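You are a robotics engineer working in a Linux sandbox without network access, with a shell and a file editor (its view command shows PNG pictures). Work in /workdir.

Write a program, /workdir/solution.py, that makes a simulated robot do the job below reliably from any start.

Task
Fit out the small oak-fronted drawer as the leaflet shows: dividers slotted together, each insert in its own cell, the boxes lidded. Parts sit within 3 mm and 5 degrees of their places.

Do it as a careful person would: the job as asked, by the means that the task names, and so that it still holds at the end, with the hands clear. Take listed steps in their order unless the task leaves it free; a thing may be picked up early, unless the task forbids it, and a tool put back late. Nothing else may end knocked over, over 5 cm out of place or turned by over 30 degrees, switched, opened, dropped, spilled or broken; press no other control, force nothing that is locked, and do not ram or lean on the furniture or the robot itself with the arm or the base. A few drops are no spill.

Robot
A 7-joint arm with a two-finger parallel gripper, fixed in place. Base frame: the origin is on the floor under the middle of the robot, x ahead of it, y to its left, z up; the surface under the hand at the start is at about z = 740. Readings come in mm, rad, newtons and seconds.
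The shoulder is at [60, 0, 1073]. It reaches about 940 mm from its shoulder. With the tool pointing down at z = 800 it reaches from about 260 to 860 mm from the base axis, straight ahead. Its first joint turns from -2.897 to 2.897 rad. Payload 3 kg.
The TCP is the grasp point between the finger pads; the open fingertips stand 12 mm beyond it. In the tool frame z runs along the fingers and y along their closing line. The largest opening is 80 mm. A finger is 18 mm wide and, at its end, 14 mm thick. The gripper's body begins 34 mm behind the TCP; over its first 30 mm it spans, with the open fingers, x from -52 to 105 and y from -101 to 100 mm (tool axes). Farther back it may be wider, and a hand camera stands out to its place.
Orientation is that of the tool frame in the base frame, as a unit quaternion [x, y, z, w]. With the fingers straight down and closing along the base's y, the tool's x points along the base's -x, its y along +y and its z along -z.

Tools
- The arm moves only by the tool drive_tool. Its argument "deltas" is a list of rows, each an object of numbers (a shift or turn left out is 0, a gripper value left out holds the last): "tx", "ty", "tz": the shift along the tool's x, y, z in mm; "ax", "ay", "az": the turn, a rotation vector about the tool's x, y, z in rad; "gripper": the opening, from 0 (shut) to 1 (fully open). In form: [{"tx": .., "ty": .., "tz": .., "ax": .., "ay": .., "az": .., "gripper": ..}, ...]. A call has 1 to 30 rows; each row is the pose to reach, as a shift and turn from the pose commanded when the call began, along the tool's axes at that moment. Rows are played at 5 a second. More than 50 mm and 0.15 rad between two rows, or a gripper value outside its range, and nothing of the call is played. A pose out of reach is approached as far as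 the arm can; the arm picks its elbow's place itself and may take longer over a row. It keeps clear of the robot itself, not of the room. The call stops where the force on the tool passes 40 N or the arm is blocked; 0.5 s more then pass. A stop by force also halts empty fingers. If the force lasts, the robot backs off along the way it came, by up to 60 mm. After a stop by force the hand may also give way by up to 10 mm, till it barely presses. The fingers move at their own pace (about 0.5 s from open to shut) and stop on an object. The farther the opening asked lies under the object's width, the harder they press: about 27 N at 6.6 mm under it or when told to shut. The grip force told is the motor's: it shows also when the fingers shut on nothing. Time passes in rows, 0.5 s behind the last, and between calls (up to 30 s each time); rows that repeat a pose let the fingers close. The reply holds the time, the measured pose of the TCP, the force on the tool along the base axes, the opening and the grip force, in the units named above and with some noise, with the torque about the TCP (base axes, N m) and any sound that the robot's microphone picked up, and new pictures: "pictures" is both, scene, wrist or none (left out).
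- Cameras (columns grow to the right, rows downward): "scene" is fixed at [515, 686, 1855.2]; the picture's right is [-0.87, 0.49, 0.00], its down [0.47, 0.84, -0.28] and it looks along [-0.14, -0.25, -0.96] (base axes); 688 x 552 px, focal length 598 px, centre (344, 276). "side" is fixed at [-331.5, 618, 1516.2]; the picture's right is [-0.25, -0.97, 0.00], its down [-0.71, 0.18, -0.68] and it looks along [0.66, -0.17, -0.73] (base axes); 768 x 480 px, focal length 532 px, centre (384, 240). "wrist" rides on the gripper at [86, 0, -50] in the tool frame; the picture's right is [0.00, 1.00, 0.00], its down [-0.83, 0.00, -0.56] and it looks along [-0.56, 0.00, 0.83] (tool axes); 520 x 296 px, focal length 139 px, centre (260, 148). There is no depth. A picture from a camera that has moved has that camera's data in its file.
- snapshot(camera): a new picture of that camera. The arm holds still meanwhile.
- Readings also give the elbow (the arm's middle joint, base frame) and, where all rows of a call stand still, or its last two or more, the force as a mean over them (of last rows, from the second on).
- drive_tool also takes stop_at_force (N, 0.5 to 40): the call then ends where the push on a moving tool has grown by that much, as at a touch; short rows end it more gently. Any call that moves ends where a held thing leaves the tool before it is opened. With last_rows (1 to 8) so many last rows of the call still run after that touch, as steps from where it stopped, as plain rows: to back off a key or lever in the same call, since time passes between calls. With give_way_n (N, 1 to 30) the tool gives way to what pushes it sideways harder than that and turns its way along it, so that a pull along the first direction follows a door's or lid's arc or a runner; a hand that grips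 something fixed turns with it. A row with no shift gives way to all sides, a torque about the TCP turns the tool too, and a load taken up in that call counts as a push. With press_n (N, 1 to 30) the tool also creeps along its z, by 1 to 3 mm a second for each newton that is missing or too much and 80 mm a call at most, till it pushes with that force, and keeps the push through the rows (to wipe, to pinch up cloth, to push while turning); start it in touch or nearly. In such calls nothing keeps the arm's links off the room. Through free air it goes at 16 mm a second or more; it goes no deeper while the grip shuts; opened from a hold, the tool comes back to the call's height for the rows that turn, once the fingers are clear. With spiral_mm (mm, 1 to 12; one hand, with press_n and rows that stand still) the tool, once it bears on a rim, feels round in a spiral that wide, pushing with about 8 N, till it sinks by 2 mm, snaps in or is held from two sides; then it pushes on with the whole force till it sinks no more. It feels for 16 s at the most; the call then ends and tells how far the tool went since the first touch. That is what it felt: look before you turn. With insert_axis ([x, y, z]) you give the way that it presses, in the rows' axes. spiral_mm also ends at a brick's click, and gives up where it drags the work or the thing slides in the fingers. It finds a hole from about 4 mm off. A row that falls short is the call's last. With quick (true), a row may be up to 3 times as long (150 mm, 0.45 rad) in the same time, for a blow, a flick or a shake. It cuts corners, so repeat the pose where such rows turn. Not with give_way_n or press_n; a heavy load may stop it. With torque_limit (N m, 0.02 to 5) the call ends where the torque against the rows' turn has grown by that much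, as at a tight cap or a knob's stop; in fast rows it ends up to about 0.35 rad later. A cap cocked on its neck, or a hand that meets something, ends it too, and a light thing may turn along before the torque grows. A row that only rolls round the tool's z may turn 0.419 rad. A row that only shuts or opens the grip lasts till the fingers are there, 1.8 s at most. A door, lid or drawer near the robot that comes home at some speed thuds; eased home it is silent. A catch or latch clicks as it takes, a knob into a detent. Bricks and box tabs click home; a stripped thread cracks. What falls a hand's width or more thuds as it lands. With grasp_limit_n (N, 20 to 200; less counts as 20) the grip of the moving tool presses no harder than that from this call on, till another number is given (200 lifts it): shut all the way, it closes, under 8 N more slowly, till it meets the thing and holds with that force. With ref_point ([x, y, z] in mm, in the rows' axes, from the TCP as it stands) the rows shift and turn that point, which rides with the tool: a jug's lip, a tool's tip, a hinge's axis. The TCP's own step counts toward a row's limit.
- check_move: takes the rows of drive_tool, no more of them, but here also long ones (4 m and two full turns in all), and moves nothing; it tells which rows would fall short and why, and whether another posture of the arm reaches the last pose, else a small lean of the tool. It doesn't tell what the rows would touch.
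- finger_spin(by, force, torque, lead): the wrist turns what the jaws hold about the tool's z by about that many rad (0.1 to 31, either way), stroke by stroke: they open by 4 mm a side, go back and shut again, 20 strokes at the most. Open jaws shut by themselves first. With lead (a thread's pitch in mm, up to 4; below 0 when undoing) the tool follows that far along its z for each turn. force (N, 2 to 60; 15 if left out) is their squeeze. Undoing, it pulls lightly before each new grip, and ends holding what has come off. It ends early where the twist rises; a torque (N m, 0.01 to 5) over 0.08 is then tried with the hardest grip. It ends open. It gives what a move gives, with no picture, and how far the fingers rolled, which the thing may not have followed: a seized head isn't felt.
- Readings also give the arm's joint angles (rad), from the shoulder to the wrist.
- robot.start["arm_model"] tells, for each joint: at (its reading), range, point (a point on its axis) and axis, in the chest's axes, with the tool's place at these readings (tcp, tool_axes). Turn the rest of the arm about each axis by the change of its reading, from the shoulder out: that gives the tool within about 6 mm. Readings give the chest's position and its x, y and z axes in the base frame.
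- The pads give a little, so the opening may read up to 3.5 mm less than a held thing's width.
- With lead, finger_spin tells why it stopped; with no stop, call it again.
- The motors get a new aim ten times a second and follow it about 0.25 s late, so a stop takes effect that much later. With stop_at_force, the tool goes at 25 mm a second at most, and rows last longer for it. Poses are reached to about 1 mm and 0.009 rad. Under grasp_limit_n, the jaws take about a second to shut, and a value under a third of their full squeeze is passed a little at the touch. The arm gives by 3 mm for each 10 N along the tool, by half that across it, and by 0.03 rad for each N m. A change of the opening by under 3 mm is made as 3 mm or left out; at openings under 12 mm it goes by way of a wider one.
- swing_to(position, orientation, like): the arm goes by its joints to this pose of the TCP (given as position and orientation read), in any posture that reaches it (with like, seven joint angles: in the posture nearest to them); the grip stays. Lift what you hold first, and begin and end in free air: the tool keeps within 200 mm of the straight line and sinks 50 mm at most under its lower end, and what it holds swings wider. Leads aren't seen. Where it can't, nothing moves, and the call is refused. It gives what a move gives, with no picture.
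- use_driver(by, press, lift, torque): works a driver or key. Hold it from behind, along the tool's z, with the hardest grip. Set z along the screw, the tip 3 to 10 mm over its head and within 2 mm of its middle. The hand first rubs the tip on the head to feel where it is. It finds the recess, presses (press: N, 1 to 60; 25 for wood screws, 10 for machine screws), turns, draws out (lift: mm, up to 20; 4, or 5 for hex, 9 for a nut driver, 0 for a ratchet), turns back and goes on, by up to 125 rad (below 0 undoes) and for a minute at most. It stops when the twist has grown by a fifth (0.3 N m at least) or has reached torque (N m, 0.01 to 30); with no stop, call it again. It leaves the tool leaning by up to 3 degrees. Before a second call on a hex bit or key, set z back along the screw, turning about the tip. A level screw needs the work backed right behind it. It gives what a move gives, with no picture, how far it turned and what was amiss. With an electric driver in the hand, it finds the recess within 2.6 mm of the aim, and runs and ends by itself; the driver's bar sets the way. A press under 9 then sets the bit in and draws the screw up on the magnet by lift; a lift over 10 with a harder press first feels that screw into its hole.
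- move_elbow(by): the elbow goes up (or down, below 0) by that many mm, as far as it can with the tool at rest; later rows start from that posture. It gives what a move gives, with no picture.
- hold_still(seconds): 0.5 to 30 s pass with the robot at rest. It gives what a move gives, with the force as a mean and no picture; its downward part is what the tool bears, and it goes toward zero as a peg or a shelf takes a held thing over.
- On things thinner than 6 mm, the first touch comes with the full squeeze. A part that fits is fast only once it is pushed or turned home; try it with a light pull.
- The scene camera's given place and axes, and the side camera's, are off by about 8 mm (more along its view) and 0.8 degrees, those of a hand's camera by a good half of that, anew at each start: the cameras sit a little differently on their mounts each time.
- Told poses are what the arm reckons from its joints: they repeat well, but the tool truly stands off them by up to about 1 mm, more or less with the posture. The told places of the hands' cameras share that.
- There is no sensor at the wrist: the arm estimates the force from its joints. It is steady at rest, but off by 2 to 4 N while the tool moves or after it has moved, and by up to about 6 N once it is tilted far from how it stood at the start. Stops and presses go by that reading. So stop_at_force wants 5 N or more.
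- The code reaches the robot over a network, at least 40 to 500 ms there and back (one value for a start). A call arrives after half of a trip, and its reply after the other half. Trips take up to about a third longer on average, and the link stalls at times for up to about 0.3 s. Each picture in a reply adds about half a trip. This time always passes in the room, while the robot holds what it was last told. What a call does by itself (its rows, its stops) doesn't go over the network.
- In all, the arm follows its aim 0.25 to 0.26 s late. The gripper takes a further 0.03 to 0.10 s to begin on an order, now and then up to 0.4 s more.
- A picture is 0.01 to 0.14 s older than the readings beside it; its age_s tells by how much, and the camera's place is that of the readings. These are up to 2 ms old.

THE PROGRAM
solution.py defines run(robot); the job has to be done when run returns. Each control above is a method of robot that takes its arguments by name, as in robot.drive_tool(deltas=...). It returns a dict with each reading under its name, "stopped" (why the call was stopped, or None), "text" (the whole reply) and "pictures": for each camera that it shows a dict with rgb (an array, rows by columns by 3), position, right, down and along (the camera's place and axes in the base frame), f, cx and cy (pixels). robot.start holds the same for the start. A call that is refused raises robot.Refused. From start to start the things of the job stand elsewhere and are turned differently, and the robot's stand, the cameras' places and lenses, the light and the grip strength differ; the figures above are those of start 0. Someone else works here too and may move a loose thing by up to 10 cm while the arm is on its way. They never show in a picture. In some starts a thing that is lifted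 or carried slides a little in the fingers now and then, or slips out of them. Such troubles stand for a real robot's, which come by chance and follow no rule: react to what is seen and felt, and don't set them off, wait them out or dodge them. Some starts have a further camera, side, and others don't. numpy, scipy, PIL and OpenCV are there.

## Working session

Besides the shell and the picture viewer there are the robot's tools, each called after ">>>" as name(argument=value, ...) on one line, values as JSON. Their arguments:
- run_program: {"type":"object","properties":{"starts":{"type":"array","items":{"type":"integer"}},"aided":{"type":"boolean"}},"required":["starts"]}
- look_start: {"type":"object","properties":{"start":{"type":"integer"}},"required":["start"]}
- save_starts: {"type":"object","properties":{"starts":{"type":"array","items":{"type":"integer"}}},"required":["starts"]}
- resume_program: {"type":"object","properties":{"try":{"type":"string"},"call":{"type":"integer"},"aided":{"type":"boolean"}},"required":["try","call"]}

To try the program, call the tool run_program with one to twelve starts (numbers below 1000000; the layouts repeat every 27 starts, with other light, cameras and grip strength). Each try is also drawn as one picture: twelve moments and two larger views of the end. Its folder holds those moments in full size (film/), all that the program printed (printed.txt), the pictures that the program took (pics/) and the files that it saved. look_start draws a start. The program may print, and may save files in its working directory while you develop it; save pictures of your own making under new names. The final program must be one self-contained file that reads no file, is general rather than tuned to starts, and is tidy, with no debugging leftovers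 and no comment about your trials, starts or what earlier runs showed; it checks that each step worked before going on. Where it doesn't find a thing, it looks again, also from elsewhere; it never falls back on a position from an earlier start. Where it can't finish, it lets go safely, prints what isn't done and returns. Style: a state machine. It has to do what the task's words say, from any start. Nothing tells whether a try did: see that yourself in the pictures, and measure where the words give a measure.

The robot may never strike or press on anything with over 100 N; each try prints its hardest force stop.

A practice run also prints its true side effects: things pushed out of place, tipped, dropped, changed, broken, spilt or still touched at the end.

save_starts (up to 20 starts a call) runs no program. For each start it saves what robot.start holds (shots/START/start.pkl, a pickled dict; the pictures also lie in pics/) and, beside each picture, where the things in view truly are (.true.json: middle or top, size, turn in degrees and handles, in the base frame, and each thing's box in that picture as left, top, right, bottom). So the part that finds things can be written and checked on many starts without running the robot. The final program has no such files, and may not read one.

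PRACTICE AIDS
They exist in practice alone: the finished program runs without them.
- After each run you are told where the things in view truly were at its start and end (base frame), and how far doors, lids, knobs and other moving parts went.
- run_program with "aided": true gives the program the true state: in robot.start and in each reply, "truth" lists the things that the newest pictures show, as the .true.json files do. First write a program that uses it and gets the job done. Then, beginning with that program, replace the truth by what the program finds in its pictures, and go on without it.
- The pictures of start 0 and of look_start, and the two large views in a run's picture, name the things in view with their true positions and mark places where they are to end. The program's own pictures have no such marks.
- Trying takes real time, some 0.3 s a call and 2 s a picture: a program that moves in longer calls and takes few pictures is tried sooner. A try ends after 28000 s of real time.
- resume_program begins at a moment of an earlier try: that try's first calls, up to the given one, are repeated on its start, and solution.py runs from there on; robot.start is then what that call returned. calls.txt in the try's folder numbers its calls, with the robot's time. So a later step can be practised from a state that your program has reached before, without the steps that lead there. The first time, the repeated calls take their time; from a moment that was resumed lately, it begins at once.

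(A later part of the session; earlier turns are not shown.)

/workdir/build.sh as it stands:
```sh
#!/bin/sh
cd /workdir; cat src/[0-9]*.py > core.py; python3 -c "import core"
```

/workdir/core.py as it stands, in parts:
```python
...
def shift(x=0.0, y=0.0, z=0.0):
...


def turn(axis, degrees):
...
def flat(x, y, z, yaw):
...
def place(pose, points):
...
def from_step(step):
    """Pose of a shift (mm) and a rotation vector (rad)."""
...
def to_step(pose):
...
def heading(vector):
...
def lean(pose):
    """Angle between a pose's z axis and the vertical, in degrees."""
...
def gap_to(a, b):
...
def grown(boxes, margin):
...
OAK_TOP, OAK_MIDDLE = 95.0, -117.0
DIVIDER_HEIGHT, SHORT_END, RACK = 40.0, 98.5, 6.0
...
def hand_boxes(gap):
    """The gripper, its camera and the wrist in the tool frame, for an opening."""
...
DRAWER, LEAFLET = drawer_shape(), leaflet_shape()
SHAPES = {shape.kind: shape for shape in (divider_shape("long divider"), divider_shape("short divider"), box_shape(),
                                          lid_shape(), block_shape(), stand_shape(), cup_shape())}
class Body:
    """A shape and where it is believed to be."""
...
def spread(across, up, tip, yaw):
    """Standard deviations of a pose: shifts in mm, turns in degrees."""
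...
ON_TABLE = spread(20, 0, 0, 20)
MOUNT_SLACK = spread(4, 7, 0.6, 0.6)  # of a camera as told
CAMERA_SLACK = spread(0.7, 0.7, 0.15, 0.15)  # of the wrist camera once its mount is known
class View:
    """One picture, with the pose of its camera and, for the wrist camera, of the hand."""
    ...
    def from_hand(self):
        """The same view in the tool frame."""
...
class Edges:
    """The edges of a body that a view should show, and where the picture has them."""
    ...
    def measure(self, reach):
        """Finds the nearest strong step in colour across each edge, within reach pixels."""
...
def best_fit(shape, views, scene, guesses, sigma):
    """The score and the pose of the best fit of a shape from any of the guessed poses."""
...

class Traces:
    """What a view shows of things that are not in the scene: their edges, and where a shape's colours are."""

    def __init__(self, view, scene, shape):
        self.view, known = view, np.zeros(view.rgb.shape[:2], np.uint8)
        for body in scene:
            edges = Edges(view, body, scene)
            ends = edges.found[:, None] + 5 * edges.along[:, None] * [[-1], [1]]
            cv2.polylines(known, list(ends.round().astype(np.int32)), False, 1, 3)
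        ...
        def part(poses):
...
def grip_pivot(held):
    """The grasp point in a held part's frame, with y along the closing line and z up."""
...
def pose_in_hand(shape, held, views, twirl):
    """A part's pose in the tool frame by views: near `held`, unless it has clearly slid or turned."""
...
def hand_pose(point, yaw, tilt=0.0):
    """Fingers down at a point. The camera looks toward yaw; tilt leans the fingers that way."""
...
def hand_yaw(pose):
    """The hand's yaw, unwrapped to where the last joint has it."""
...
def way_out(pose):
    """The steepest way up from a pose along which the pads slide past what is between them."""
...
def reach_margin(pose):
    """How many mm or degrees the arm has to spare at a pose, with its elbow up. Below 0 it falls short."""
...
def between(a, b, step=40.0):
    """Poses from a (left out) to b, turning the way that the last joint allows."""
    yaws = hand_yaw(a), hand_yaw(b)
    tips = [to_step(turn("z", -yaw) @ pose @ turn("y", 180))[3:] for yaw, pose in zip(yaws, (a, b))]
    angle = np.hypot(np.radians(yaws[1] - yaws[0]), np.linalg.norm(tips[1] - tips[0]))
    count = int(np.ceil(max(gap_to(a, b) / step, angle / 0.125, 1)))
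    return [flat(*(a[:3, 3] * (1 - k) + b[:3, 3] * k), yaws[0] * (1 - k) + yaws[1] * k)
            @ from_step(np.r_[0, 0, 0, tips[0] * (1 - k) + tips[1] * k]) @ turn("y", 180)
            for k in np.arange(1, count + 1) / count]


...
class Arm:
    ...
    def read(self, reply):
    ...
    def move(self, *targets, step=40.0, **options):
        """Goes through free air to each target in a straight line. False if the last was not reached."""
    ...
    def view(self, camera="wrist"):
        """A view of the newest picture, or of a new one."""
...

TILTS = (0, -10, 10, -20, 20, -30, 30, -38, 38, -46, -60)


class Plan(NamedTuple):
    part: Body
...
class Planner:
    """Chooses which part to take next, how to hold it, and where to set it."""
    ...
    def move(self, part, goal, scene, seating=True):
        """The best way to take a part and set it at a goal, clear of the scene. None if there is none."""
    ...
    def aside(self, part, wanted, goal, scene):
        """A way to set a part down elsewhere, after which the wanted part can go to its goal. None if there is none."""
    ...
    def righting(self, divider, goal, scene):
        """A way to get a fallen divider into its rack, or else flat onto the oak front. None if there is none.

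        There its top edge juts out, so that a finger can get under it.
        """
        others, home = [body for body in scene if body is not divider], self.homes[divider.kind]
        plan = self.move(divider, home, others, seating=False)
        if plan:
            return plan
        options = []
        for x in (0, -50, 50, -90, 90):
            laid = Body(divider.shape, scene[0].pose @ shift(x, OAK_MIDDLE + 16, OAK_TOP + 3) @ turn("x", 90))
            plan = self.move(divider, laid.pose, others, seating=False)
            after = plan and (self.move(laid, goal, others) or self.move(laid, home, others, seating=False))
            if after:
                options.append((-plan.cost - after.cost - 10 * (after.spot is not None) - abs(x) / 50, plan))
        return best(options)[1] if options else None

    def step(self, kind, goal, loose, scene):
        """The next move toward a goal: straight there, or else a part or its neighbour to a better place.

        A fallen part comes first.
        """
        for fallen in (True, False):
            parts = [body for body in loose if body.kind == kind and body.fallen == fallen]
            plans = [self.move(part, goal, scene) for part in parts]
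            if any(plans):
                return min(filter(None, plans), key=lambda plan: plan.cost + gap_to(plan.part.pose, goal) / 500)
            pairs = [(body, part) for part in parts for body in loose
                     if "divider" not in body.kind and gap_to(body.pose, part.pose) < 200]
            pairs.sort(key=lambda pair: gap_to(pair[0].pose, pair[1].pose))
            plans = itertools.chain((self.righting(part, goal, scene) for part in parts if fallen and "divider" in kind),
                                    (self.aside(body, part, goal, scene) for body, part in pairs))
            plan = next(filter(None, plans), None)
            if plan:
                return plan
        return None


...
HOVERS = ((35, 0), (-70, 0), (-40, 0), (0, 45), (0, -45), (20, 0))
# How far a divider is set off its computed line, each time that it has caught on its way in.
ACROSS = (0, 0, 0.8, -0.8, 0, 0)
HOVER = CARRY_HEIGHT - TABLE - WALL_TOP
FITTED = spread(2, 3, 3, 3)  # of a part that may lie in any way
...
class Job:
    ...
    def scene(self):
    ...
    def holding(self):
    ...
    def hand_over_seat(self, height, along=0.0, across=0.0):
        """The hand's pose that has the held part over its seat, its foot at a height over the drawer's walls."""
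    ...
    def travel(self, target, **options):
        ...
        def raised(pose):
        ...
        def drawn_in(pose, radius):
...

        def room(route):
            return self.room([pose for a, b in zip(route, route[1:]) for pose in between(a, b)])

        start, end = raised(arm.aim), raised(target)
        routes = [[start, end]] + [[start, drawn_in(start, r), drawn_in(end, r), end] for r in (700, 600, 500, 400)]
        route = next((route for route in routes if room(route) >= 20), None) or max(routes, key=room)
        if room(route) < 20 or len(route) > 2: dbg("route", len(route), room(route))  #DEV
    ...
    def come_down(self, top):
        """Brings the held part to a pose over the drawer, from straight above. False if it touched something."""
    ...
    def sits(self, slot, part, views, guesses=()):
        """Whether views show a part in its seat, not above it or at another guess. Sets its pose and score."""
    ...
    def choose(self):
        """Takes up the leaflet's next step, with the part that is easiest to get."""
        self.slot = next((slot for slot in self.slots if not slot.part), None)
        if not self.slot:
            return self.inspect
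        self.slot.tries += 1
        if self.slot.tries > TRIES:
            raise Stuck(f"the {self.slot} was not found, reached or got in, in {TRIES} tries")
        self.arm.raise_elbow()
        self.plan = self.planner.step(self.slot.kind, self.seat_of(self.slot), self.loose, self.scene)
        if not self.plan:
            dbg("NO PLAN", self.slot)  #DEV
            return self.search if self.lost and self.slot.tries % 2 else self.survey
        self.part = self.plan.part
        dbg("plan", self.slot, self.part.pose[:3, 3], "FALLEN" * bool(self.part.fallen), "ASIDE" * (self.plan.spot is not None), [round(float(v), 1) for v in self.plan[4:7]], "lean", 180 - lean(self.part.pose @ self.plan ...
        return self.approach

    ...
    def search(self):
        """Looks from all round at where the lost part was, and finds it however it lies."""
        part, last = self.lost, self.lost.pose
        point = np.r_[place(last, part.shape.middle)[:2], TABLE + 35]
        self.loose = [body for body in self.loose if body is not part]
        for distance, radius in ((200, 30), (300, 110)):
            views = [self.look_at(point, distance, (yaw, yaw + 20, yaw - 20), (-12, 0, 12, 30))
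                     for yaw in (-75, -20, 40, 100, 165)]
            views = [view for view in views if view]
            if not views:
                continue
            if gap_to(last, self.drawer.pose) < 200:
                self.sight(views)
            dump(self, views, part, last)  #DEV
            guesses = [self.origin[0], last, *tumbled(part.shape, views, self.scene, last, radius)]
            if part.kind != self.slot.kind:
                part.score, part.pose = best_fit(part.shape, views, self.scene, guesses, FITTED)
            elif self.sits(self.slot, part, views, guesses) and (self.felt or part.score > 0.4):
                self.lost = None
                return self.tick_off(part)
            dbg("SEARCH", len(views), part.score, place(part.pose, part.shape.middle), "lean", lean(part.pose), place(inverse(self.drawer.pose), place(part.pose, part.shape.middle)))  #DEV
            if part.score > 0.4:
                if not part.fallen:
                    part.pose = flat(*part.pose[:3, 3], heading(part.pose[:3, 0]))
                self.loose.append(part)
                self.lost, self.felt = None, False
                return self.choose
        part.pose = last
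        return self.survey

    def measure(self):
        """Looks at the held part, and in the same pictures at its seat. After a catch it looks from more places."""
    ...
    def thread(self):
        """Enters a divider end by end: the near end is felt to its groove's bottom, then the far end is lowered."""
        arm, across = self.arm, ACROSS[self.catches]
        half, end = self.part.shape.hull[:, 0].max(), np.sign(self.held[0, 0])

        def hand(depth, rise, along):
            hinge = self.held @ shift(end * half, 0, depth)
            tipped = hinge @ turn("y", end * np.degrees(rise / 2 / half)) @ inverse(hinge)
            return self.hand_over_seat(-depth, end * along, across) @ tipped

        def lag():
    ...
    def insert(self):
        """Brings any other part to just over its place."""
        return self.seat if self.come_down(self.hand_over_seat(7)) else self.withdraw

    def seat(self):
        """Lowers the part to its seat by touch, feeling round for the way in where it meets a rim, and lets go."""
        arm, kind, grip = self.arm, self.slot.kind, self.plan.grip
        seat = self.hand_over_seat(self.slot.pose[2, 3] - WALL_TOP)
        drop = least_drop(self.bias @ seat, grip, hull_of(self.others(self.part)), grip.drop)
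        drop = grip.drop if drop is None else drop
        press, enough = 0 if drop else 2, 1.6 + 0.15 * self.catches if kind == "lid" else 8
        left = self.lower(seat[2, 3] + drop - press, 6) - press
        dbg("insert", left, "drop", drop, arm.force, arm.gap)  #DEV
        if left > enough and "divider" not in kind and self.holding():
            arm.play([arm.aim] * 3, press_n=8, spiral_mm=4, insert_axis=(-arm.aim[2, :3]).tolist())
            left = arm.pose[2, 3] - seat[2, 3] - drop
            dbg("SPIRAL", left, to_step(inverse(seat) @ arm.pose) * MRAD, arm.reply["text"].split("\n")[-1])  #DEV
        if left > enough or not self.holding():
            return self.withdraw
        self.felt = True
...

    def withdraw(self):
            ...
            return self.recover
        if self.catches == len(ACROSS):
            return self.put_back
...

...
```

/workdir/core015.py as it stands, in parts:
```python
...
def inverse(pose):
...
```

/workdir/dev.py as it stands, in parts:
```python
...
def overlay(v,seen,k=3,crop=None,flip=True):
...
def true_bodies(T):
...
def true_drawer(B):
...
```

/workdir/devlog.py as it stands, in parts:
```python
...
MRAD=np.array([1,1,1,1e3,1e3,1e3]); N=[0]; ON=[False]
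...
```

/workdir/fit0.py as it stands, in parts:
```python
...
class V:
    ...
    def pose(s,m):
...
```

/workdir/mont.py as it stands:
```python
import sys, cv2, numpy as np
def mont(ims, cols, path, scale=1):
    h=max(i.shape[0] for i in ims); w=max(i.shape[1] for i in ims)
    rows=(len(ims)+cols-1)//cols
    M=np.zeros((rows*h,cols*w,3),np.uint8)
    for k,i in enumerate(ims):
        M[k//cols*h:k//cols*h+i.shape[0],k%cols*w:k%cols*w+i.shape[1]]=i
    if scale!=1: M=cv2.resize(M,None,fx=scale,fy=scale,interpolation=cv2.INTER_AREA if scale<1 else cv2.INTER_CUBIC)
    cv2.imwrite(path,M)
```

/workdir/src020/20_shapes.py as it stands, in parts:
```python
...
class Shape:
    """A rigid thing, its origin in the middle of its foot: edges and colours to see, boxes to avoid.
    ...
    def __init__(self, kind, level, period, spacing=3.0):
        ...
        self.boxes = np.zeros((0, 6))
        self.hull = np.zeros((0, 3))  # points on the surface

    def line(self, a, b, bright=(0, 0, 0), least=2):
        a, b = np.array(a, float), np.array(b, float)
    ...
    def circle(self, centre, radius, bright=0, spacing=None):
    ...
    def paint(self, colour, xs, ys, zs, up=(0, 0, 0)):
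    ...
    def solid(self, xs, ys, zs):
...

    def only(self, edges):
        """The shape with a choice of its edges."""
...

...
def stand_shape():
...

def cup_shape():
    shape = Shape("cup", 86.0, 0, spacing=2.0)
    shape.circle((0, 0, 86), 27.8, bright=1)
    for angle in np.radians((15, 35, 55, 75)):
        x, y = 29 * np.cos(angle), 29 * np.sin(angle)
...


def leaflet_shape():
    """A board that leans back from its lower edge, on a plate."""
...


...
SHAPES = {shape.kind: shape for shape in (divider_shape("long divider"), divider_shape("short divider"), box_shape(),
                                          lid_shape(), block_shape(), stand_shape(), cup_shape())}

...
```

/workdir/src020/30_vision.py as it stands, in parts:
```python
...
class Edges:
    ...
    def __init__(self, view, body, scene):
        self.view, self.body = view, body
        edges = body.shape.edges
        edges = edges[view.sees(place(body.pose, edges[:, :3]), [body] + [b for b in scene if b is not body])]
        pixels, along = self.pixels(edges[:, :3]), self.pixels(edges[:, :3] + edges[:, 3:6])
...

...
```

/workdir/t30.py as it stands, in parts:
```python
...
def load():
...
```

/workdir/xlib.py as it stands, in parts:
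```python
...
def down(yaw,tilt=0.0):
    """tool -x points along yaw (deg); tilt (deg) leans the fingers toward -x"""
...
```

```bash
cd /workdir && grep -n -i -B1 -A2 "nudge" src020/70_job.py | head -50; cat x3.py | head -60; cat t49.py; cat ovm.py
```

```text
9-# How a part is set off its computed place, along and across, each time that it has caught on its way in.
10:NUDGES = ((0, 0), (0, 0), (0, 0.7), (0, -0.7), (0.7, 0), (-0.7, 0), (0.8, 0.8), (-0.8, -0.8))
11-HOVER = CARRY_HEIGHT - TABLE - WALL_TOP
12-FITTED = spread(2, 3, 3, 3)  # of a part that may lie in any way
--
541-        arm, kind, grip = self.arm, self.slot.kind, self.plan.grip
542:        along, across = NUDGES[self.catches]
543-        top = self.hand_over_seat(7, self.lead if "divider" in kind else along, across)
544-        seat = self.hand_over_seat(self.slot.pose[2, 3] - WALL_TOP)
--
574-            return self.recover
575:        return self.measure if self.catches < len(NUDGES) else self.put_back
576-
577-    def check(self):
import sys; sys.path.insert(0,'/workdir')
import devrun, core, numpy as np
from core import *
OFF=((0,0),(2.5,0),(0,2.5),(-2.5,0),(0,-2.5),(3,3))
class J(Job):
    def run(s):
        devrun.restore(s,s.arm.robot); arm=s.arm; s.measure(); seat=s.hand_over_seat(s.slot.pose[2,3]-WALL_TOP)
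        for o in OFF:
            s.come_down(s.hand_over_seat(7,*o)); left=s.lower(seat[2,3]-2,6)-2; t=arm.reply['t']; sp=''
            if left>1.6:
                arm.play([arm.aim]*3,press_n=8,spiral_mm=4,insert_axis=(-arm.aim[2,:3]).tolist()); sp=arm.reply['text'].split('\n')[-1][:230]
            print(o,round(left,1),(to_step(inverse(seat)@arm.pose)*MRAD).round(1),round(arm.reply['t']-t,1),arm.force); core.dbg('SP',sp)
            s.catches=0; s.withdraw(); s.catches=0; h=s.held; b=s.hand_over_seat(0); s.measure(); print('   held',(to_step(inverse(h)@s.held)*MRAD).round(1),'shift',to_step(inverse(b)@s.hand_over_seat(0))[:2].round(1))
            seat=s.hand_over_seat(s.slot.pose[2,3]-WALL_TOP)
def run(robot):
    import builtins; devrun.run(robot,J)
import glob,re,sys
for f in sorted(glob.glob(sys.argv[1]+'/dbg.txt')):
    s=''; kind=''
    for l in open(f):
        if l.startswith('plan '): kind=l.split()[1]; s+=' '+kind[:2]+('F' if 'FALLEN' in l else '')+('A' if 'ASIDE' in l else '')+':'
        elif l.startswith('CAUGHT'): s+='c%d'%float(l.split()[-1]) if l.split()[-1][0] in '0123456789-' else 'c'
        elif l.startswith('SLIP'): s+='S'
        elif l.startswith('DEVDROP'): s+='D'
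        elif l.startswith('STATE level'): s+='L'
        elif l.startswith('STATE search'): s+='?'
        elif l.startswith('STATE survey'): s+='V'
        elif l.startswith('STATE back_off'): s+='B'
        elif l.startswith('STATE put_back'): s+='P'
        elif l.startswith('DRAWER MOVED'): s+='m'
        elif l.startswith('NO PLAN'): s+='N'
        elif l.startswith('PRINT Placed'): s+='+'
    print(f.split('/')[1][:3],f.split('/')[1][9:],s[:int(sys.argv[2]) if len(sys.argv)>2 else 200])
import sys,glob,cv2,numpy as np
from mont import mont
d=sys.argv[1]; x0,x1=map(int,sys.argv[2].split(':')); k=float(sys.argv[3]); cols=int(sys.argv[4])
ims=[]
for n in sys.argv[5:]:
    f=glob.glob(f'runs/{d}/ov{int(n):03d}_*')[0]; im=cv2.imread(f)[:,x0:x1].copy(); cv2.putText(im,f.split('/')[-1][2:-4],(2,14),0,.5,(255,255,255),1); ims.append(im)
mont(ims,cols,'v/a.png',k)
```

```bash
cd /workdir && cat mkstate.py; cat t42.py; cat dev.py | head -60; ls runs | tail -15; ls runs/020_start118 | head -20
```

```text
"""mkstate.py core run call...: replay a run, and keep the job as it is when a state begins after those calls"""
import sys, pickle, importlib, numpy as np, io
core=importlib.import_module(sys.argv[1]); run=sys.argv[2]; calls=list(map(int,sys.argv[3:]))
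class Refused(Exception): pass
class Fake:
    Refused=Refused
    def __init__(s,L): s.L=L; s.i=0; s.start=L[0][2]; s.log=[0]
    def __getattr__(s,n):
        def f(**k):
            s.i+=1; assert s.L[s.i][0]==n,(s.i,n,s.L[s.i][0]); return s.L[s.i][2]
        return f
L=pickle.load(open(f'runs/{run}/log.pkl','rb')); r=Fake(L); core.print=lambda *a:None
def aim_at(N):
    pose=lambda b: core.frame(b['position'],core.Rotation.from_quat(b['orientation']).as_matrix())
    C=pose(L[0][2])
    for n,k,b in L[1:N+1]:
        if n=='snapshot': continue
        if n!='drive_tool' or 'reach' in b['text']: C=pose(b); continue
        rows=[C]+[C@core.from_step(np.array([w[x] for x in core.STEP_KEYS])) for w in k['deltas']]; C=rows[-1]
        if b['stopped']:
            c=[a@core.from_step(t*core.to_step(core.inverse(a)@e)) for a,e in zip(rows,rows[1:]) for t in np.linspace(0,1,41)]
            C=min(c,key=lambda p:core.gap_to(p,pose(b)))
    return C
job=core.Job(r); state=job.find_drawer; done=set()
while state and r.i<=max(calls):
    if r.i in calls and r.i not in done:
        done.add(r.i); d=dict(job.__dict__); a=d.pop('arm')
        pickle.dump(dict(job=d,mount=a.mount,samples=a.camera_samples,state=state.__name__,aim=aim_at(r.i),t=L[r.i][2].get('t'),reply=a.reply),open(f'states/{run}_{r.i}.pkl','wb')); print(run,r.i,state.__name__,a.reply['t'])
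        if r.i==max(calls): break
    state=state()
from dev import *
import time,sys
def test(run,mount,dr,rng,kind,lastd):
    L=pickle.load(open(f'runs/{run}/log.pkl','rb')); m=from_step(np.array(mount)/MRAD)
    D=Body(DRAWER,from_step(np.array(dr)/MRAD))
    V=[wview(L[i][2],m) for i in rng if 'wrist' in L[i][2].get('pictures',{})]
    last=D.pose@shift(*lastd); sh=SHAPES[kind]; S=[D,Body(sh,D.pose@shift(0,-33,8))]
    V=[v for v in V if v.sees(last[None,:3,3]).all()][:5]
    t=time.time(); G=tumbled(sh,V,S,last,30); t1=time.time(); s,p=best_fit(sh,V,S,G,FITTED)
    print(run,len(V),round(s,2),place(inverse(D.pose)@p,sh.middle),lean(p),round(t1-t,1),round(time.time()-t1,1))
    b=Body(sh,p)
    return [overlay(v,[Edges(v,b,S).measure(1.5)],1) for v in V[:3]]
ims=test('018_start121',[4.01,2.5,-.82,-.44,-1.91,.39],[466.61,395.83,740,0,0,-785.44],range(58,73),'long divider',(0,0,55))
ims+=test('018_start118',[-2.13,2.18,3,-1.2,-.73,8.7],[609.93,-99.49,740,0,0,-1569.53],range(54,70),'long divider',(0,69,104))
cv2.imwrite('v/a.png',np.vstack([np.hstack(ims[:3]),np.hstack(ims[3:6])]))
import pickle, numpy as np, cv2
from core import *
from mont import mont
np.set_printoptions(precision=2,suppress=True,linewidth=200)
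CAMT=frame([86.2,0,-51],Rotation.from_rotvec([-0.468,-0.468,1.520]).as_matrix())
def toolpose(l): return frame(l['position'],Rotation.from_quat(l['orientation']).as_matrix())
def wview(l,mount=None):
    m=np.eye(4) if mount is None else mount
    return mkview(l['pictures']['wrist'],mount,inverse(CAMT@m),l['finger_gap'])
def mkview(p,m,hic,gap):
    v=View(p,m); v.hand_in_camera=hic; v.riders=[(np.eye(4),grown(hand_boxes(gap)[:7],[2]*6+[0]))]; return v
def overlay(v,seen,k=3,crop=None,flip=True):
    im=cv2.resize(v.rgb[...,::-1].copy(),None,fx=k,fy=k,interpolation=cv2.INTER_CUBIC); allp=[]
    for e in seen:
        if e.view is not v or not len(e.points): continue
        uv=e.pixels(e.points); allp.append(uv)
        for a,m,c in zip(uv,e.misses(),e.contrast):
            col=(255,128,0) if c<.04 else (0,255,0) if abs(m)<.5 else (0,0,255)
            cv2.circle(im,tuple(((a+.5)*k-.5).round().astype(int)),1,col,-1)
    if crop:
        c=np.vstack(allp) if allp else np.array([[260,148.]]); c=(c.min(0)+c.max(0))/2
        c=np.clip((c*k).astype(int),crop,np.array(im.shape[1::-1])-crop); im=im[c[1]-crop:c[1]+crop,c[0]-crop:c[0]+crop]
    return im[::-1,::-1] if flip else im
def kind_of(n):
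    for k in SHAPES:
        if n.endswith(k): return k
def true_bodies(T):
    out=[]
    for t in T:
        k=kind_of(t['name'])
        if k: out.append(Body(SHAPES[k],flat(*t['centre'][:2],746 if 'divider' in k else 740,t['yaw'])))
    return out
def true_drawer(B):
    d=[b for b in B if 'divider' in b.kind]; c=np.mean([b.pose[:3,3] for b in d],0); y=heading(d[0].pose[:3,0])%180
    if y>170:y-=180
    return Body(DRAWER,flat(c[0],c[1],740,y-90)@shift(305,9))
020_start121
020_start124
020_start127
020_start131
020_start43
021_start43
022_start43
023_start127
024_start124
025_start116
025_start118
025_start121
025_start131
026_start121
027_start118
calls.txt
dbg.txt
film
film.png
log.pkl
ov001_grasp.jpg
ov002_hand.jpg
ov003_hand.jpg
ov004_sight.jpg
ov005_sits.jpg
ov006_grasp.jpg
ov007_hand.jpg
ov008_hand.jpg
ov009_sight.jpg
ov010_sits.jpg
ov011_grasp.jpg
ov012_hand.jpg
ov013_hand.jpg
ov014_sight.jpg
ov015_sits.jpg
```

```bash
cd /workdir && python3 - <<'E'
import re
p='src/20_shapes.py'; s=open(p).read()
s=s.replace('''        self.hull = np.zeros((0, 3))  # points on the surface
''','''        self.hull = np.zeros((0, 3))  # points on the surface
        self.radius = 0.0  # of an upright round wall
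''')
s=s.replace('''    def only(self, edges):''','''    def edges_from(self, eye):
        """Its edges, with the sides of a round wall as they are seen from a point."""
        shape, away = copy.copy(self), np.hypot(*eye[:2])
        for side in (-1, 1) if 0 < self.radius < away else ():
            angle = np.arctan2(eye[1], eye[0]) + side * np.arccos(self.radius / away)
            x, y = self.radius * np.cos(angle), self.radius * np.sin(angle)
            shape.line((x, y, 0), (x, y, self.level))
        return shape.edges

    def only(self, edges):''')
s=s.replace('''    shape.circle((0, 0, 86), 27.8, bright=1)
''','''    shape.radius = 29.0
    shape.circle((0, 0, 86), 27.8, bright=1)
    shape.circle((0, 0, 0), 29)
''')
open(p,'w').write(s)
p='src/30_vision.py'; s=open(p).read()
s=s.replace("        edges = body.shape.edges\n","        edges = body.shape.edges_from(place(inverse(body.pose), view.pose[:3, 3]))\n")
open(p,'w').write(s)
E
./build.sh; grep -n "STATE\|in hand\|CAUGHT\|insert\|plan cup\|grasp " runs/020_start118/dbg.txt | awk '/plan cup/{f=1} f' | cut -c1-150 | head -60
```

```text
377:plan cup at (-99, 66) [ 595.56 -311.76  740.  ]   [80.0, 150.0, 0.1] lean 0.0 (0.0, 0.0, 0.0) 0.0 margin 139.69
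378:STATE approach 643.9 call 264
380:STATE grasp 649.1 call 265
382:grasp 0.75 [ 1.28  0.7  -0.92  1.81 -4.67 -4.59]
384:STATE carry 655.7 call 269
385:STATE measure 661.0 call 271
386:in hand 1 0.78 [-0.07  0.08  0.    5.02  0.87 -0.  ]
389:STATE insert 661.0 call 271
393:insert 0.8 drop 0.0 [-1.8  1.5  4.3] 57.7
394:STATE check 677.9 call 281
400:STATE choose 681.3 call 282
401:plan cup at (99, 66) [ 885.23 -357.83  740.  ]   [80.0, 150.0, 12.4] lean 38.0 (0.0, 0.0, 0.0) 0.0 margin 0.91
402:STATE approach 681.3 call 282
404:STATE grasp 687.6 call 283
406:grasp 0.38 [ 0.71 -0.24 -1.01 -0.12  0.8   1.48]
408:STATE carry 694.2 call 287
409:STATE measure 699.4 call 289
410:in hand 1 0.81 [-3.06  0.12 -1.42  1.41 29.99  0.02]
413:STATE insert 699.4 call 289
418:insert 56.12 drop 0.0 [-1.5  0.4  1.1] 57.4
419:CAUGHT cup 0 8.88
420:STATE measure 706.2 call 293
421:in hand 3 0.9 [-0.09  0.    0.02 -3.86 -0.57  0.  ]
425:STATE insert 712.0 call 296
430:insert 55.93 drop 0.0 [-1.8  0.2 -0.5] 57.4
431:CAUGHT cup 1 9.07
432:STATE measure 720.2 call 301
433:in hand 3 0.92 [-0.14  0.04  0.06 -1.2  -0.83  0.01]
437:STATE insert 726.0 call 304
442:insert 55.61 drop 0.0 [-1.   0.6  0.4] 57.4
443:CAUGHT cup 2 9.39
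444:STATE measure 734.0 call 309
445:in hand 3 0.91 [-0.07 -0.04  0.11  1.35  0.04  0.01]
449:STATE insert 739.9 call 312
454:insert 56.27 drop 0.0 [0.4 0.  1.2] 57.4
455:CAUGHT cup 3 8.73
456:STATE measure 748.0 call 317
457:in hand 3 0.94 [ 0.   -0.    0.11  0.31  0.46  0.  ]
461:STATE insert 753.8 call 320
466:insert 56.04 drop 0.0 [-1.   0.4  1.2] 57.4
467:CAUGHT cup 4 8.96
468:STATE measure 764.0 call 327
469:in hand 3 0.93 [-0.06  0.03  0.1  -0.88 -0.05  0.  ]
473:STATE insert 769.9 call 330
478:insert 55.1 drop 0.0 [ 0.4  0.  -1.2] 57.4
479:CAUGHT cup 5 9.9
480:STATE measure 778.0 call 335
481:in hand 3 0.92 [-0.02  0.06  0.51  1.2   2.14  0.  ]
485:STATE insert 783.8 call 338
490:insert 56.35 drop 0.0 [-1.1  0.6 -0.4] 57.4
491:CAUGHT cup 6 8.65
492:STATE measure 797.3 call 348
493:in hand 3 0.93 [ 0.04 -0.04  0.14  0.39  0.81 -0.  ]
497:STATE insert 803.1 call 351
502:insert 56.23 drop 0.0 [-0.5  0.3  2.2] 57.4
503:CAUGHT cup 7 8.77
504:STATE put_back 810.1 call 355
505:STATE choose 820.7 call 360
506:plan cup at (99, 66) [ 884.39 -358.72  740.26]   [80.0, 300.0, 12.4] lean 38.0 (0.0, 0.0, 0.0) 0.0 margin 1.37
507:STATE approach 820.7 call 360
```

```bash
cd /workdir && cat > t51.py <<'E'
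from dev import *
import core, sys
class Un(pickle.Unpickler):
    def find_class(s,m,n): return getattr(core,n) if m.startswith('core') else super().find_class(m,n)
S=Un(open('states/020_start118_289.pkl','rb')).load(); J=S['job']; L=pickle.load(open('runs/020_start118/log.pkl','rb'))
def view(i):
    v=View(L[i][2]['pictures']['wrist'],S['mount']); v.hand_in_camera=inverse(from_step(np.mean(S['samples'],0))@inverse(v.told)@v.pose)
    v.riders=[(np.eye(4),grown(hand_boxes(L[i][2]['finger_gap'])[:7],[2]*6+[0]))]; return v
held=J['held']; pv=grip_pivot(held); ims=[]
for idx in ([289],[294,295,296],[302,303,304],[336,337,338]):
    V=[view(i) for i in idx if 'wrist' in L[i][2]['pictures']]
    h=pose_in_hand(SHAPES['cup'],held,V,0.005); print(idx,(to_step(inverse(held@pv)@h@pv)*MRAD).round(1),'foot',(inverse(held@pv)@h)[:3,3]-(inverse(pv))[:3,3])
    v=V[-1].from_hand(); ims.append(overlay(v,[Edges(v,Body(SHAPES['cup'],h),[]).measure(1.5)],2)[:,260:780])
rm=__import__('os').system('rm -f v/a.png'); mont(ims,2,'v/a.png',0.9)
E
python3 t51.py
```

```text
[289] [  1.2   0.2   0.8   0.7 -15.8   0. ] foot [2.4  0.23 0.84]
[294, 295, 296] [ 1.5  0.2  0.8 -1.2 -9.4  0. ] foot [2.24 0.13 0.88]
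[302, 303, 304] [ 1.5  0.2  0.9 -0.9 -9.8  0. ] foot [2.23 0.15 0.97]
[336, 337, 338] [ 0.9  0.2  1.7  1.6 -4.2  0. ] foot [1.19 0.34 1.69]
```

View /workdir/v/a.png

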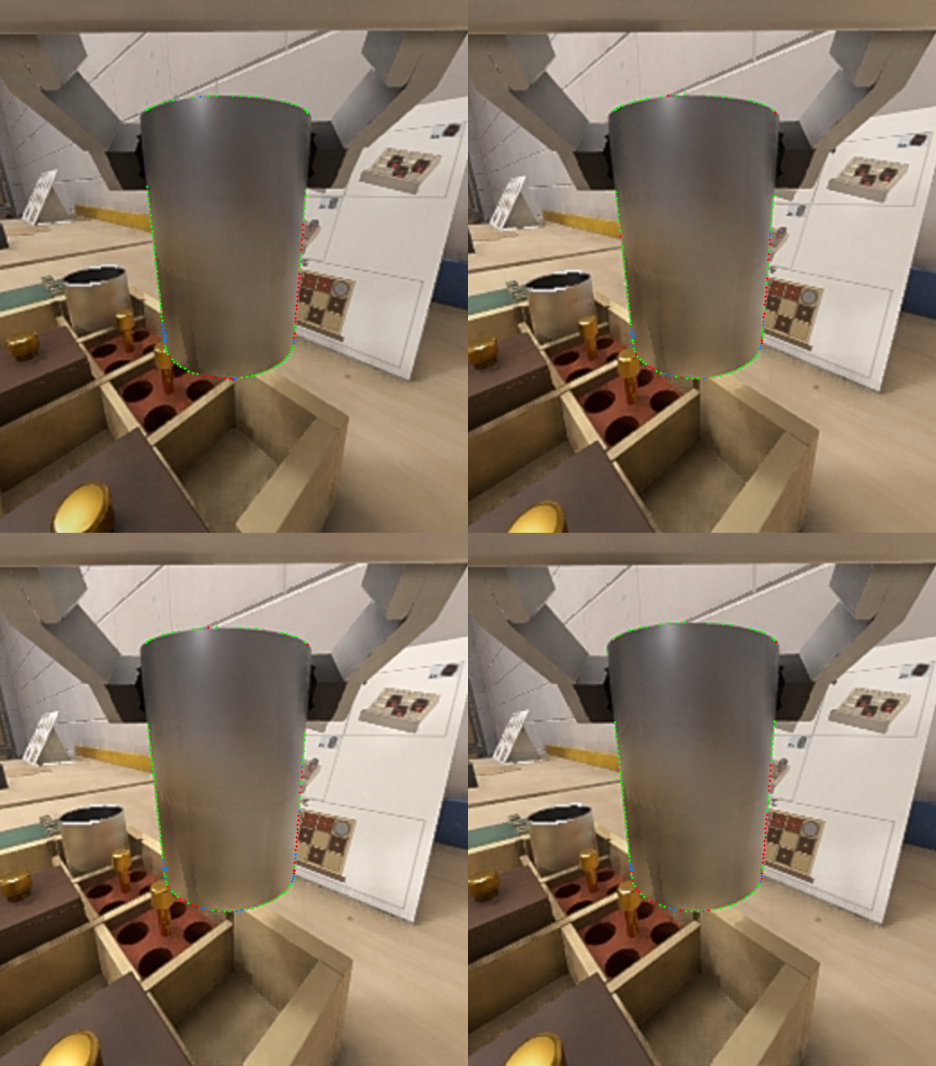

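```bash
cd /workdir && python3 - <<'E'
p='src/20_shapes.py'; s=open(p).read()
s=s.replace('''        self.radius = 0.0  # of an upright round wall
''','')
a=s.index('    def edges_from(self, eye):'); b=s.index('    def only(self, edges):')
s=s[:a]+'''    def edges_from(self, eye):
        return self.edges

'''+s[b:]
a=s.index('def cup_shape():'); b=s.index('def leaflet_shape():')
s=s[:a]+'''class Cup(Shape):
    """A round wall, whose outline depends on where it is seen from."""

    def __init__(self):
        super().__init__("cup", 86.0, 0, spacing=2.0)
        self.edges = self.edges_from((0, 0, 500))
        for angle in np.radians((15, 35, 55, 75)):
            x, y = 29 * np.cos(angle), 29 * np.sin(angle)
            self.solid((-x, x), (-y, y), (0, 86))
        self.paint("steel", (-15, 0, 15), (-15, 0, 15), [86])

    def edges_from(self, eye):
        outline, away = Shape(self.kind, self.level, self.period, self.spacing), np.hypot(*eye[:2])
        inside = eye[2] > self.level + away / 6
        outline.circle((0, 0, self.level), 27.8 if inside else 29, bright=inside)
        outline.circle((0, 0, 0), 29)
        for side in (-1, 1) if away > 35 else ():
            angle = np.arctan2(eye[1], eye[0]) + side * np.arccos(29 / away)
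            x, y = 29 * np.cos(angle), 29 * np.sin(angle)
            outline.line((x, y, 0), (x, y, self.level))
        return outline.edges


'''+s[b:]
s=s.replace("stand_shape(), cup_shape())","stand_shape(), Cup())")
open(p,'w').write(s)
E
./build.sh; python3 t51.py; ls t*.py | tr '\n' ' '; ls shots | tr '\n' ' '
```

```text
[289] [  1.8   0.3   0.4  -2.  -11.    0.1] foot [2.6  0.19 0.46]
[294, 295, 296] [ 2.1  0.3  0.5 -1.2 -5.8  0. ] foot [2.51 0.2  0.51]
[302, 303, 304] [ 2.   0.3  0.6 -1.3 -6.   0.1] foot [2.51 0.22 0.61]
[336, 337, 338] [1.6 0.3 1.3 0.8 3.3 0.1] foot [1.36 0.39 1.29]
t1.py t10.py t11.py t12.py t13.py t14.py t2.py t20.py t21.py t22.py t23.py t24.py t25.py t26.py t27.py t28.py t29.py t3.py t30.py t31.py t32.py t4.py t40.py t41.py t42.py t43.py t44.py t45.py t46.py t47.py t48.py t49.py t5.py t50.py t51.py t52.py t53.py t6.py t7.py t8.py t9.py 0 1 10 11 12 13 14 15 16 17 18 19 2 20 21 22 23 24 25 26 27 28 29 3 30 31 32 33 34 35 36 37 38 39 4 5 6 7 8 9 
```

```bash
cd /workdir && python3 t49.py 'runs/020_*' 260; grep -v "pic\|sight\|in hand\|^lower\|approach " runs/020_start108/dbg.txt | awk '/SLIP/{f=1} f' | cut -c1-210 | head -70
```

```text
020 108 V lo:S? loFA:? loF: loF:
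020 116 V lo:c12+ lo:+ sh:+ sh:+ sh:c8+ bo:+ bo:+ bo:+ li:+ li:+ li:+ st:+ bl:+ bl:+ cu:+ cu:+
020 118 V lo:+ lo:+ sh:+ sh:+ sh:+ bo:+ bo:+ bo:+ li:+ li:+ li:+ st:S? st:+ bl:+ bl:+ cu:+ cu:c8c9c9c8c8c9c8c8P cu:+
020 121 V lo:+ lo:+ sh:L+ sh:c14c36Lmc24L+ sh:c48S?m+ bo:+ bo: bo:+ bo:+ li:c10c9c9c9c9c9+ li:+ li:c10c10+ st:+ bl:+ bl:S? bl:+ cu:+ cu:+
020 124 V lo:+ lo:c10+ sh:Lc12L+ sh:c12c13Lc12Lc14Lc14Lc11Lc8Lc10P sh:+ sh:+ bo:+ bo:+ bo:+ li:+ li:c11+ li:+ st:+ bl:+ bl:+ cu:c13+ cu:+
020 127 V lo:? lo:c4Lc3Lc4Lc5Lc6Lc6Lc7Lc6P lo:c6c6Lc7Lc7Lc8Lc9Lc9Lc9P lo:c7Lc7Lc0Lc8Lc9Lc1Lc10Lc2P lo:c10Lc11Lc4Lc13Lc14L
020 131 V lo:+ lo:+ sh:c15L+ sh:+ sh:+ bo:+ bo:+ bo:+ li:+ li:+ li:+ st:+ bl:+ bl:+ cu:+ cu:+
020 43 V lo:? loF:LS? loFA:? loF:L? lo:c1Lc1Lmc2Lc2Lc3Lc3Lc18Lc4P lo:c3c3Lc4Lc4Lc5Lc5Lc5Lc5P lo:c4c3Lc4Lc5Lc5Lc5Lc5Lc5P lo:
SLIP long divider [ 220.22 -254.36  105.33] [-11.43 -34.1  110.78]
STATE search 115.8 call 21
  dump 3
sits long divider at (0, -33) 5 False 0.15 [ 0.15  0.03 -0.16 -2.03] 0.66 74.23 [  -44.6     8.4    38.9  -575.6 -2222.5 -2143.5]
SEARCH 5 0.66 [329.23 526.5  785.5 ] lean 93.93 [-39.59  -5.29  45.5 ]
STATE choose 135.8 call 26
elbow -110.43 -53.56 [0.483, 0.288, 0.553, 2.32, -0.487, 0.408, -2.508]
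plan long divider at (0, -33) [312.02 516.4  786.88] FALLEN ASIDE [62.0, 0.0, 7.0] lean 15.06 (-45, 0.0, 0.0) -90 margin 139.2
STATE grasp 163.5 call 28
grasp 0.44 [-1.21 -0.06  1.18 -2.62 -8.76  0.84]
gap 39.0 [-0.2  0.4  1.9] 26.1
STATE carry 171.5 call 32
STATE set_aside 179.9 call 34
STATE search 188.9 call 39
  dump 10
sits long divider at (0, -33) 5 False 0.15 [-0.2  -0.8   0.03 -0.74] 0.62 93.47 [  -1.4  -67.4   90.5 1578.    -2.2   -2.3]
SEARCH 5 0.62 [274.57 418.24 838.32] lean 90.41 [  -1.5  -120.43   98.32]
STATE choose 205.9 call 44
plan long divider at (0, -33) [288.77 432.32 838.46] FALLEN  [60.4, 180.0, 21.0] lean 66.05 (5.529666925147907, 0.0, 26) 0.0 margin 11.33
route 2 -50.84
!! call 46 None ["out of reach, approached as far as the arm can: row 6 (row 6: the arm would meet the robot's body; short by 2.0 mm and 0.122 rad)"] [220.9, 371.9, 927.3] 80.0
STATE choose 227.6 call 46
elbow 175.77 164.85 [0.134, -0.553, 1.271, 2.836, 2.855, 0.487, -0.92]
plan long divider at (0, -33) [288.77 432.32 838.46] FALLEN  [60.4, 0.0, 22.1] lean 66.05 (5.529666925147907, 0.0, -26) 0.0 margin 35.78
route 2 -13.26
!! call 48 None ["out of reach, approached as far as the arm can: row 20 (row 20: the arm would meet the robot's body; short by 0.0 mm and 0.052 rad)"] [219.4, 360.1, 931.1] 80.0
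PRINT Cannot go on: row 1 steps farther than a row can; nothing moved
STATE give_up 234.8 call 48
STATE finish 234.8 call 48
PRINT Not done: long divider at (0, -33); long divider at (0, 33); short divider at (66, 0); short divider at (0, 0); short divider at (-66, 0); box at (33, -66); box at (99, 0); box at (-33, 0); lid at (33, -6
```

```bash
cd /workdir && python3 - <<'E'
def sub(p,a,b,n=1):
    s=open(p).read(); assert s.count(a)>=1,(p,a); s=s.replace(a,b) if n==0 else s.replace(a,b,n); open(p,'w').write(s)
J='src/70_job.py'; P='src/60_plan.py'; A='src/50_arm.py'; F='src/40_find.py'
sub(J,'''# How far a divider is set off its computed line, each time that it has caught on its way in.
ACROSS = (0, 0, 0.8, -0.8, 0, 0)
''','''# How far a part is set off its computed place, along and across, each time that it has caught on its way in.
NUDGES = ((0, 0), (0, 0), (0, 1), (0, -1), (1.5, 0), (-1.5, 0))
''')
sub(J,"arm, across = self.arm, ACROSS[self.catches]","arm, across = self.arm, NUDGES[self.catches][1]")
sub(J,"self.come_down(self.hand_over_seat(7)) else","self.come_down(self.hand_over_seat(7, *NUDGES[self.catches])) else")
sub(J,"len(ACROSS)","len(NUDGES)")
sub(J,'if left > enough and "divider" not in kind and self.holding():','if left > enough and kind == "lid" and self.holding():')
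sub(J,'"""Lowers the part to its seat by touch, feeling round for the way in where it meets a rim, and lets go."""','"""Lowers the part to its seat by touch, and lets go. A lid that meets its box\'s rim is felt in."""')
sub(A,"angle = np.hypot(np.radians(yaws[1] - yaws[0]), np.linalg.norm(tips[1] - tips[0]))\n    count = int(np.ceil(max(gap_to(a, b) / step, angle / 0.125, 1)))",
      "angle = abs(np.radians(yaws[1] - yaws[0])) + np.linalg.norm(tips[1] - tips[0])\n    count = int(np.ceil(max(gap_to(a, b) / step, angle / 0.13, 1)))")
sub(J,'''        def room(route):
            return self.room([pose for a, b in zip(route, route[1:]) for pose in between(a, b)])

        start, end = raised(arm.aim), raised(target)
        routes = [[start, end]] + [[start, drawn_in(start, r), drawn_in(end, r), end] for r in (700, 600, 500, 400)]
''','''        def upright(pose):
            return raised(hand_pose(pose[:3, 3], hand_yaw(pose)))

        def room(route):
            return self.room([pose for a, b in zip(route, route[1:]) for pose in between(a, b)])

        start, end = raised(arm.aim), raised(target)
        routes = ([[start, end]] + [[start, drawn_in(start, r), drawn_in(end, r), end] for r in (700, 600, 500, 400)]
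                  + [[start, upright(start), end], [start, upright(end), end]])
''')
sub(P,'''        for x in (0, -50, 50, -90, 90):
            laid = Body(divider.shape, scene[0].pose @ shift(x, OAK_MIDDLE + 16, OAK_TOP + 3) @ turn("x", 90))
''','''        for x, yaw in RESTS:
            rest = scene[0].pose @ flat(x, OAK_MIDDLE - 4, OAK_TOP + 3, yaw)
            laid = Body(divider.shape, rest @ shift(y=DIVIDER_HEIGHT / 2) @ turn("x", 90))
''')
sub(P,"TILTS = (0, -10, 10, -20, 20, -30, 30, -38, 38, -46, -60)\n","""TILTS = (0, -10, 10, -20, 20, -30, 30, -38, 38, -46, -60)
# Where a divider can be laid flat on the oak front: along it, or across one of its corners (x and yaw).
RESTS = [(0, 0)] + [(side * x, side * yaw) for x, yaw in ((50, 0), (90, 0), (152, 35), (152, 60)) for side in (-1, 1)]
""")
sub(P,'''        A fallen part comes first.
        """
        for fallen in (True, False):
            parts = [body for body in loose if body.kind == kind and body.fallen == fallen]
            plans = [self.move(part, goal, scene) for part in parts]
            if any(plans):
                return min(filter(None, plans), key=lambda plan: plan.cost + gap_to(plan.part.pose, goal) / 500)
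            pairs = [(body, part) for part in parts for body in loose
                     if "divider" not in body.kind and gap_to(body.pose, part.pose) < 200]
            pairs.sort(key=lambda pair: gap_to(pair[0].pose, pair[1].pose))
            plans = itertools.chain((self.righting(part, goal, scene) for part in parts if fallen and "divider" in kind),
                                    (self.aside(body, part, goal, scene) for body, part in pairs))
            plan = next(filter(None, plans), None)
            if plan:
                return plan
        return None
''','''        A fallen part comes first, as it may be in the way.
        """
        parts = [body for body in loose if body.kind == kind]
        fallen = [part for part in parts if part.fallen]
        plans = [self.move(part, goal, scene) for part in fallen or parts]
        if any(plans):
            return min(filter(None, plans), key=lambda plan: plan.cost + gap_to(plan.part.pose, goal) / 500)
        pairs = [(body, part) for part in fallen or parts for body in loose
                 if "divider" not in body.kind and gap_to(body.pose, part.pose) < 200]
        pairs.sort(key=lambda pair: gap_to(pair[0].pose, pair[1].pose))
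        plans = itertools.chain((self.righting(part, goal, scene) for part in fallen if "divider" in kind),
                                (self.aside(body, part, goal, scene) for body, part in pairs))
        return next(filter(None, plans), None)
''')
sub(F,'''class Traces:''','''def either_way_up(shape, views, scene, guesses):
    """As best_fit, for a part that may lie in any way and may look much the same upside down."""
    pose, middle = best_fit(shape, views, scene, guesses, FITTED)[1], shift(*shape.middle)
    flips = [pose @ middle @ turn("x", angle) @ inverse(middle) for angle in (0, 180)]
    return best_fit(shape, views, scene, flips, FITTED)


class Traces:''')
sub(J,"FITTED = spread(2, 3, 3, 3)  # of a part that may lie in any way\n","")
sub('src/30_vision.py',"MOUNT_SLACK =","FITTED = spread(2, 3, 3, 3)  # of a part that may lie in any way\nMOUNT_SLACK =")
sub(J,'''            if part.kind != self.slot.kind:
                part.score, part.pose = best_fit(part.shape, views, self.scene, guesses, FITTED)
            elif self.sits(self.slot, part, views, guesses) and (self.felt or part.score > 0.4):
''','''            part.score, part.pose = either_way_up(part.shape, views, self.scene, guesses)
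            seated = part.kind == self.slot.kind and self.sits(self.slot, part, views, [part.pose])
            if seated and (self.felt or part.score > 0.4):
''')
sub(J,'''            return self.search if self.lost and self.slot.tries % 2 else self.survey
''','''            self.lost = next((body for body in self.loose if body.fallen), self.lost)
            return self.search if self.lost and self.slot.tries % 2 else self.survey
''')
E
./build.sh; cat > t54.py <<'E'
from dev import *
import core,sys,time,json,glob
# righting plans over all layouts
for st in range(27):
    T=json.load(open(glob.glob(f'shots/{st}/pics/*scene.true.json')[0])); T=T if isinstance(T,list) else T['things']
    B=true_bodies(T); D=true_drawer(B); pl=Planner(86.); out=''
    for kind,goal in (('long divider',flat(0,-33,8,0)),('short divider',flat(0,0,8,90))):
        d=next(b for b in B if b.kind==kind); pl.homes[kind]=d.pose; home=d.pose
        d.pose=D.pose@flat(-20,-5,69,40)@shift(y=20)@turn('x',90); t=time.time()
        sc=[D,Body(LEAFLET,D.pose@shift(0,200,0))]+B
        p=pl.righting(d,D.pose@goal,sc)
        if p:
            laid=Body(d.shape,p.spot); o=[b for b in sc if b is not d]; a=pl.move(laid,D.pose@goal,o) or pl.move(laid,home,o,False); r=inverse(D.pose)@p.spot; h=p.spot@a.take
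            out+=' | x %4.0f yaw %4.0f cost %4.1f %4.1f %s lean %2.0f marg %3.0f %3.0f %.0fs'%(place(r,d.shape.middle)[0],heading(r[:3,0]),p.cost,a.cost,'A' if a.spot is not None else ' ',180-lean(h),reach_margin(h),reach_margin(shift(*100*way_out(h))@h),time.time()-t)
        else: out+=' | none'
        d.pose=home
    print(st,out)
E
python3 t54.py
```

```text
Still running in the background as job /tmp/bash_jobs.1000/e716ecec0708 (pid 10369).
```

```bash
cat /tmp/bash_jobs.1000/e716ecec0708/stdout /tmp/bash_jobs.1000/e716ecec0708/stderr; ps aux | grep t54 | head -3
```

```text
agent    10509  0.0  0.0   4320  2680 ?        S    07:23   0:00 grep t54
```

```bash
cat /tmp/bash_jobs.1000/e716ecec0708/stdout /tmp/bash_jobs.1000/e716ecec0708/stderr
```

```text
0  | x  -90 yaw    0 cost  1.2 13.8   lean 64 marg  44  19 13s | x  -90 yaw    0 cost  1.2  8.7   lean 64 marg  44  19 7s
1  | x -152 yaw  -35 cost  2.3 14.2   lean 64 marg  44  44 11s | x -152 yaw  -35 cost  2.3  9.1   lean 64 marg  44  44 8s
2  | x -152 yaw  -35 cost  2.3 14.3   lean 64 marg  44  44 15s | x -152 yaw  -35 cost  2.3  9.2   lean 64 marg  44  44 11s
3  | x -152 yaw  -35 cost  2.3 14.3   lean 64 marg  44  44 14s | x -152 yaw  -35 cost  2.3  9.2   lean 64 marg  44  44 10s
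4  | x  152 yaw   35 cost  2.0 14.6   lean 64 marg  42  28 13s | x  152 yaw   35 cost  2.0  9.5   lean 64 marg  42  28 10s
5  | x  -90 yaw    0 cost  1.1 13.5   lean 64 marg  44  40 12s | x  -90 yaw    0 cost  1.1  8.4   lean 64 marg  44  40 8s
6  | x  -90 yaw    0 cost  1.1 13.5   lean 64 marg  44  40 11s | x  -90 yaw    0 cost  1.1  8.4   lean 64 marg  44  40 7s
7  | x  -90 yaw    0 cost  1.3 14.5   lean 64 marg  44  16 14s | x  -90 yaw    0 cost  1.3  9.4   lean 64 marg  44  16 10s
8  | x -152 yaw  -35 cost  2.3 14.5   lean 64 marg  44  44 15s | x -152 yaw  -35 cost  2.3  9.2   lean 64 marg  44  44 10s
9  | x  -90 yaw    0 cost  1.1 13.5   lean 64 marg  44  40 11s | x  -90 yaw    0 cost  1.1  8.4   lean 64 marg  44  40 7s
10  | x  152 yaw   60 cost  2.6 14.3   lean 64 marg  44  44 16s | x  152 yaw   60 cost  2.6  9.0   lean 64 marg  44  44 10s
11  | x -152 yaw  -35 cost  2.3 14.3   lean 64 marg  44  44 14s | x -152 yaw  -35 cost  2.3  9.2   lean 64 marg  44  44 11s
12  | x  -90 yaw    0 cost  1.2 13.8   lean 64 marg  44  19 12s | x  -90 yaw    0 cost  1.2  8.7   lean 64 marg  44  19 7s
13  | x -152 yaw  -35 cost  2.3 14.4   lean 64 marg  44  44 16s | x -152 yaw  -35 cost  2.3  9.3   lean 64 marg  44  44 10s
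14  | x  -90 yaw    0 cost  1.1 13.5   lean 64 marg  44  40 12s | x  -90 yaw    0 cost  1.1  8.4   lean 64 marg  44  40 7s
15  | x   90 yaw    0 cost  1.8 15.6   lean 64 marg  42  27 14s | x -152 yaw  -35 cost  2.3  9.2   lean 64 marg  44  44 9s
16  | x -152 yaw  -35 cost  2.3 14.5   lean 64 marg  44  44 16s | x -152 yaw  -35 cost  2.3  9.2   lean 64 marg  44  44 11s
17  | x  -90 yaw    0 cost  1.1 13.5   lean 64 marg  44  40 14s | x  -90 yaw    0 cost  1.1  8.4   lean 64 marg  44  40 9s
18  | x  152 yaw   35 cost  2.0 14.6   lean 64 marg  42  28 16s | x  152 yaw   35 cost  2.0  9.5   lean 64 marg  42  28 11s
19  | x  -90 yaw    0 cost  1.2 13.8   lean 64 marg  44  19 13s | x  -90 yaw    0 cost  1.2  8.7   lean 64 marg  44  19 9s
20  | x -152 yaw  -35 cost  2.3 14.3   lean 64 marg  44  44 18s | x -152 yaw  -35 cost  2.3  9.2   lean 64 marg  44  44 13s
21  | x -152 yaw  -35 cost  2.3 14.5   lean 64 marg  44  44 18s | x -152 yaw  -35 cost  2.3  9.2   lean 64 marg  44  44 12s
22  | x  -90 yaw    0 cost  1.2 13.8   lean 64 marg  44  19 15s | x  -90 yaw    0 cost  1.2  8.7   lean 64 marg  44  19 10s
23  | x  -90 yaw    0 cost  1.2 13.8   lean 64 marg  44  19 17s | x  -90 yaw    0 cost  1.2  8.7   lean 64 marg  44  19 13s
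24  | x  -90 yaw    0 cost  1.2 13.8   lean 64 marg  44  19 15s | x  -90 yaw    0 cost  1.2  8.7   lean 64 marg  44  19 9s
25  | x  -90 yaw    0 cost  1.3 14.5   lean 64 marg  44  16 17s | x  -90 yaw    0 cost  1.3  9.4   lean 64 marg  44  16 10s
26  | x -152 yaw  -35 cost  2.3 14.4   lean 64 marg  44  44 21s | x -152 yaw  -35 cost  2.3  9.3   lean 64 marg  44  44 14s
```

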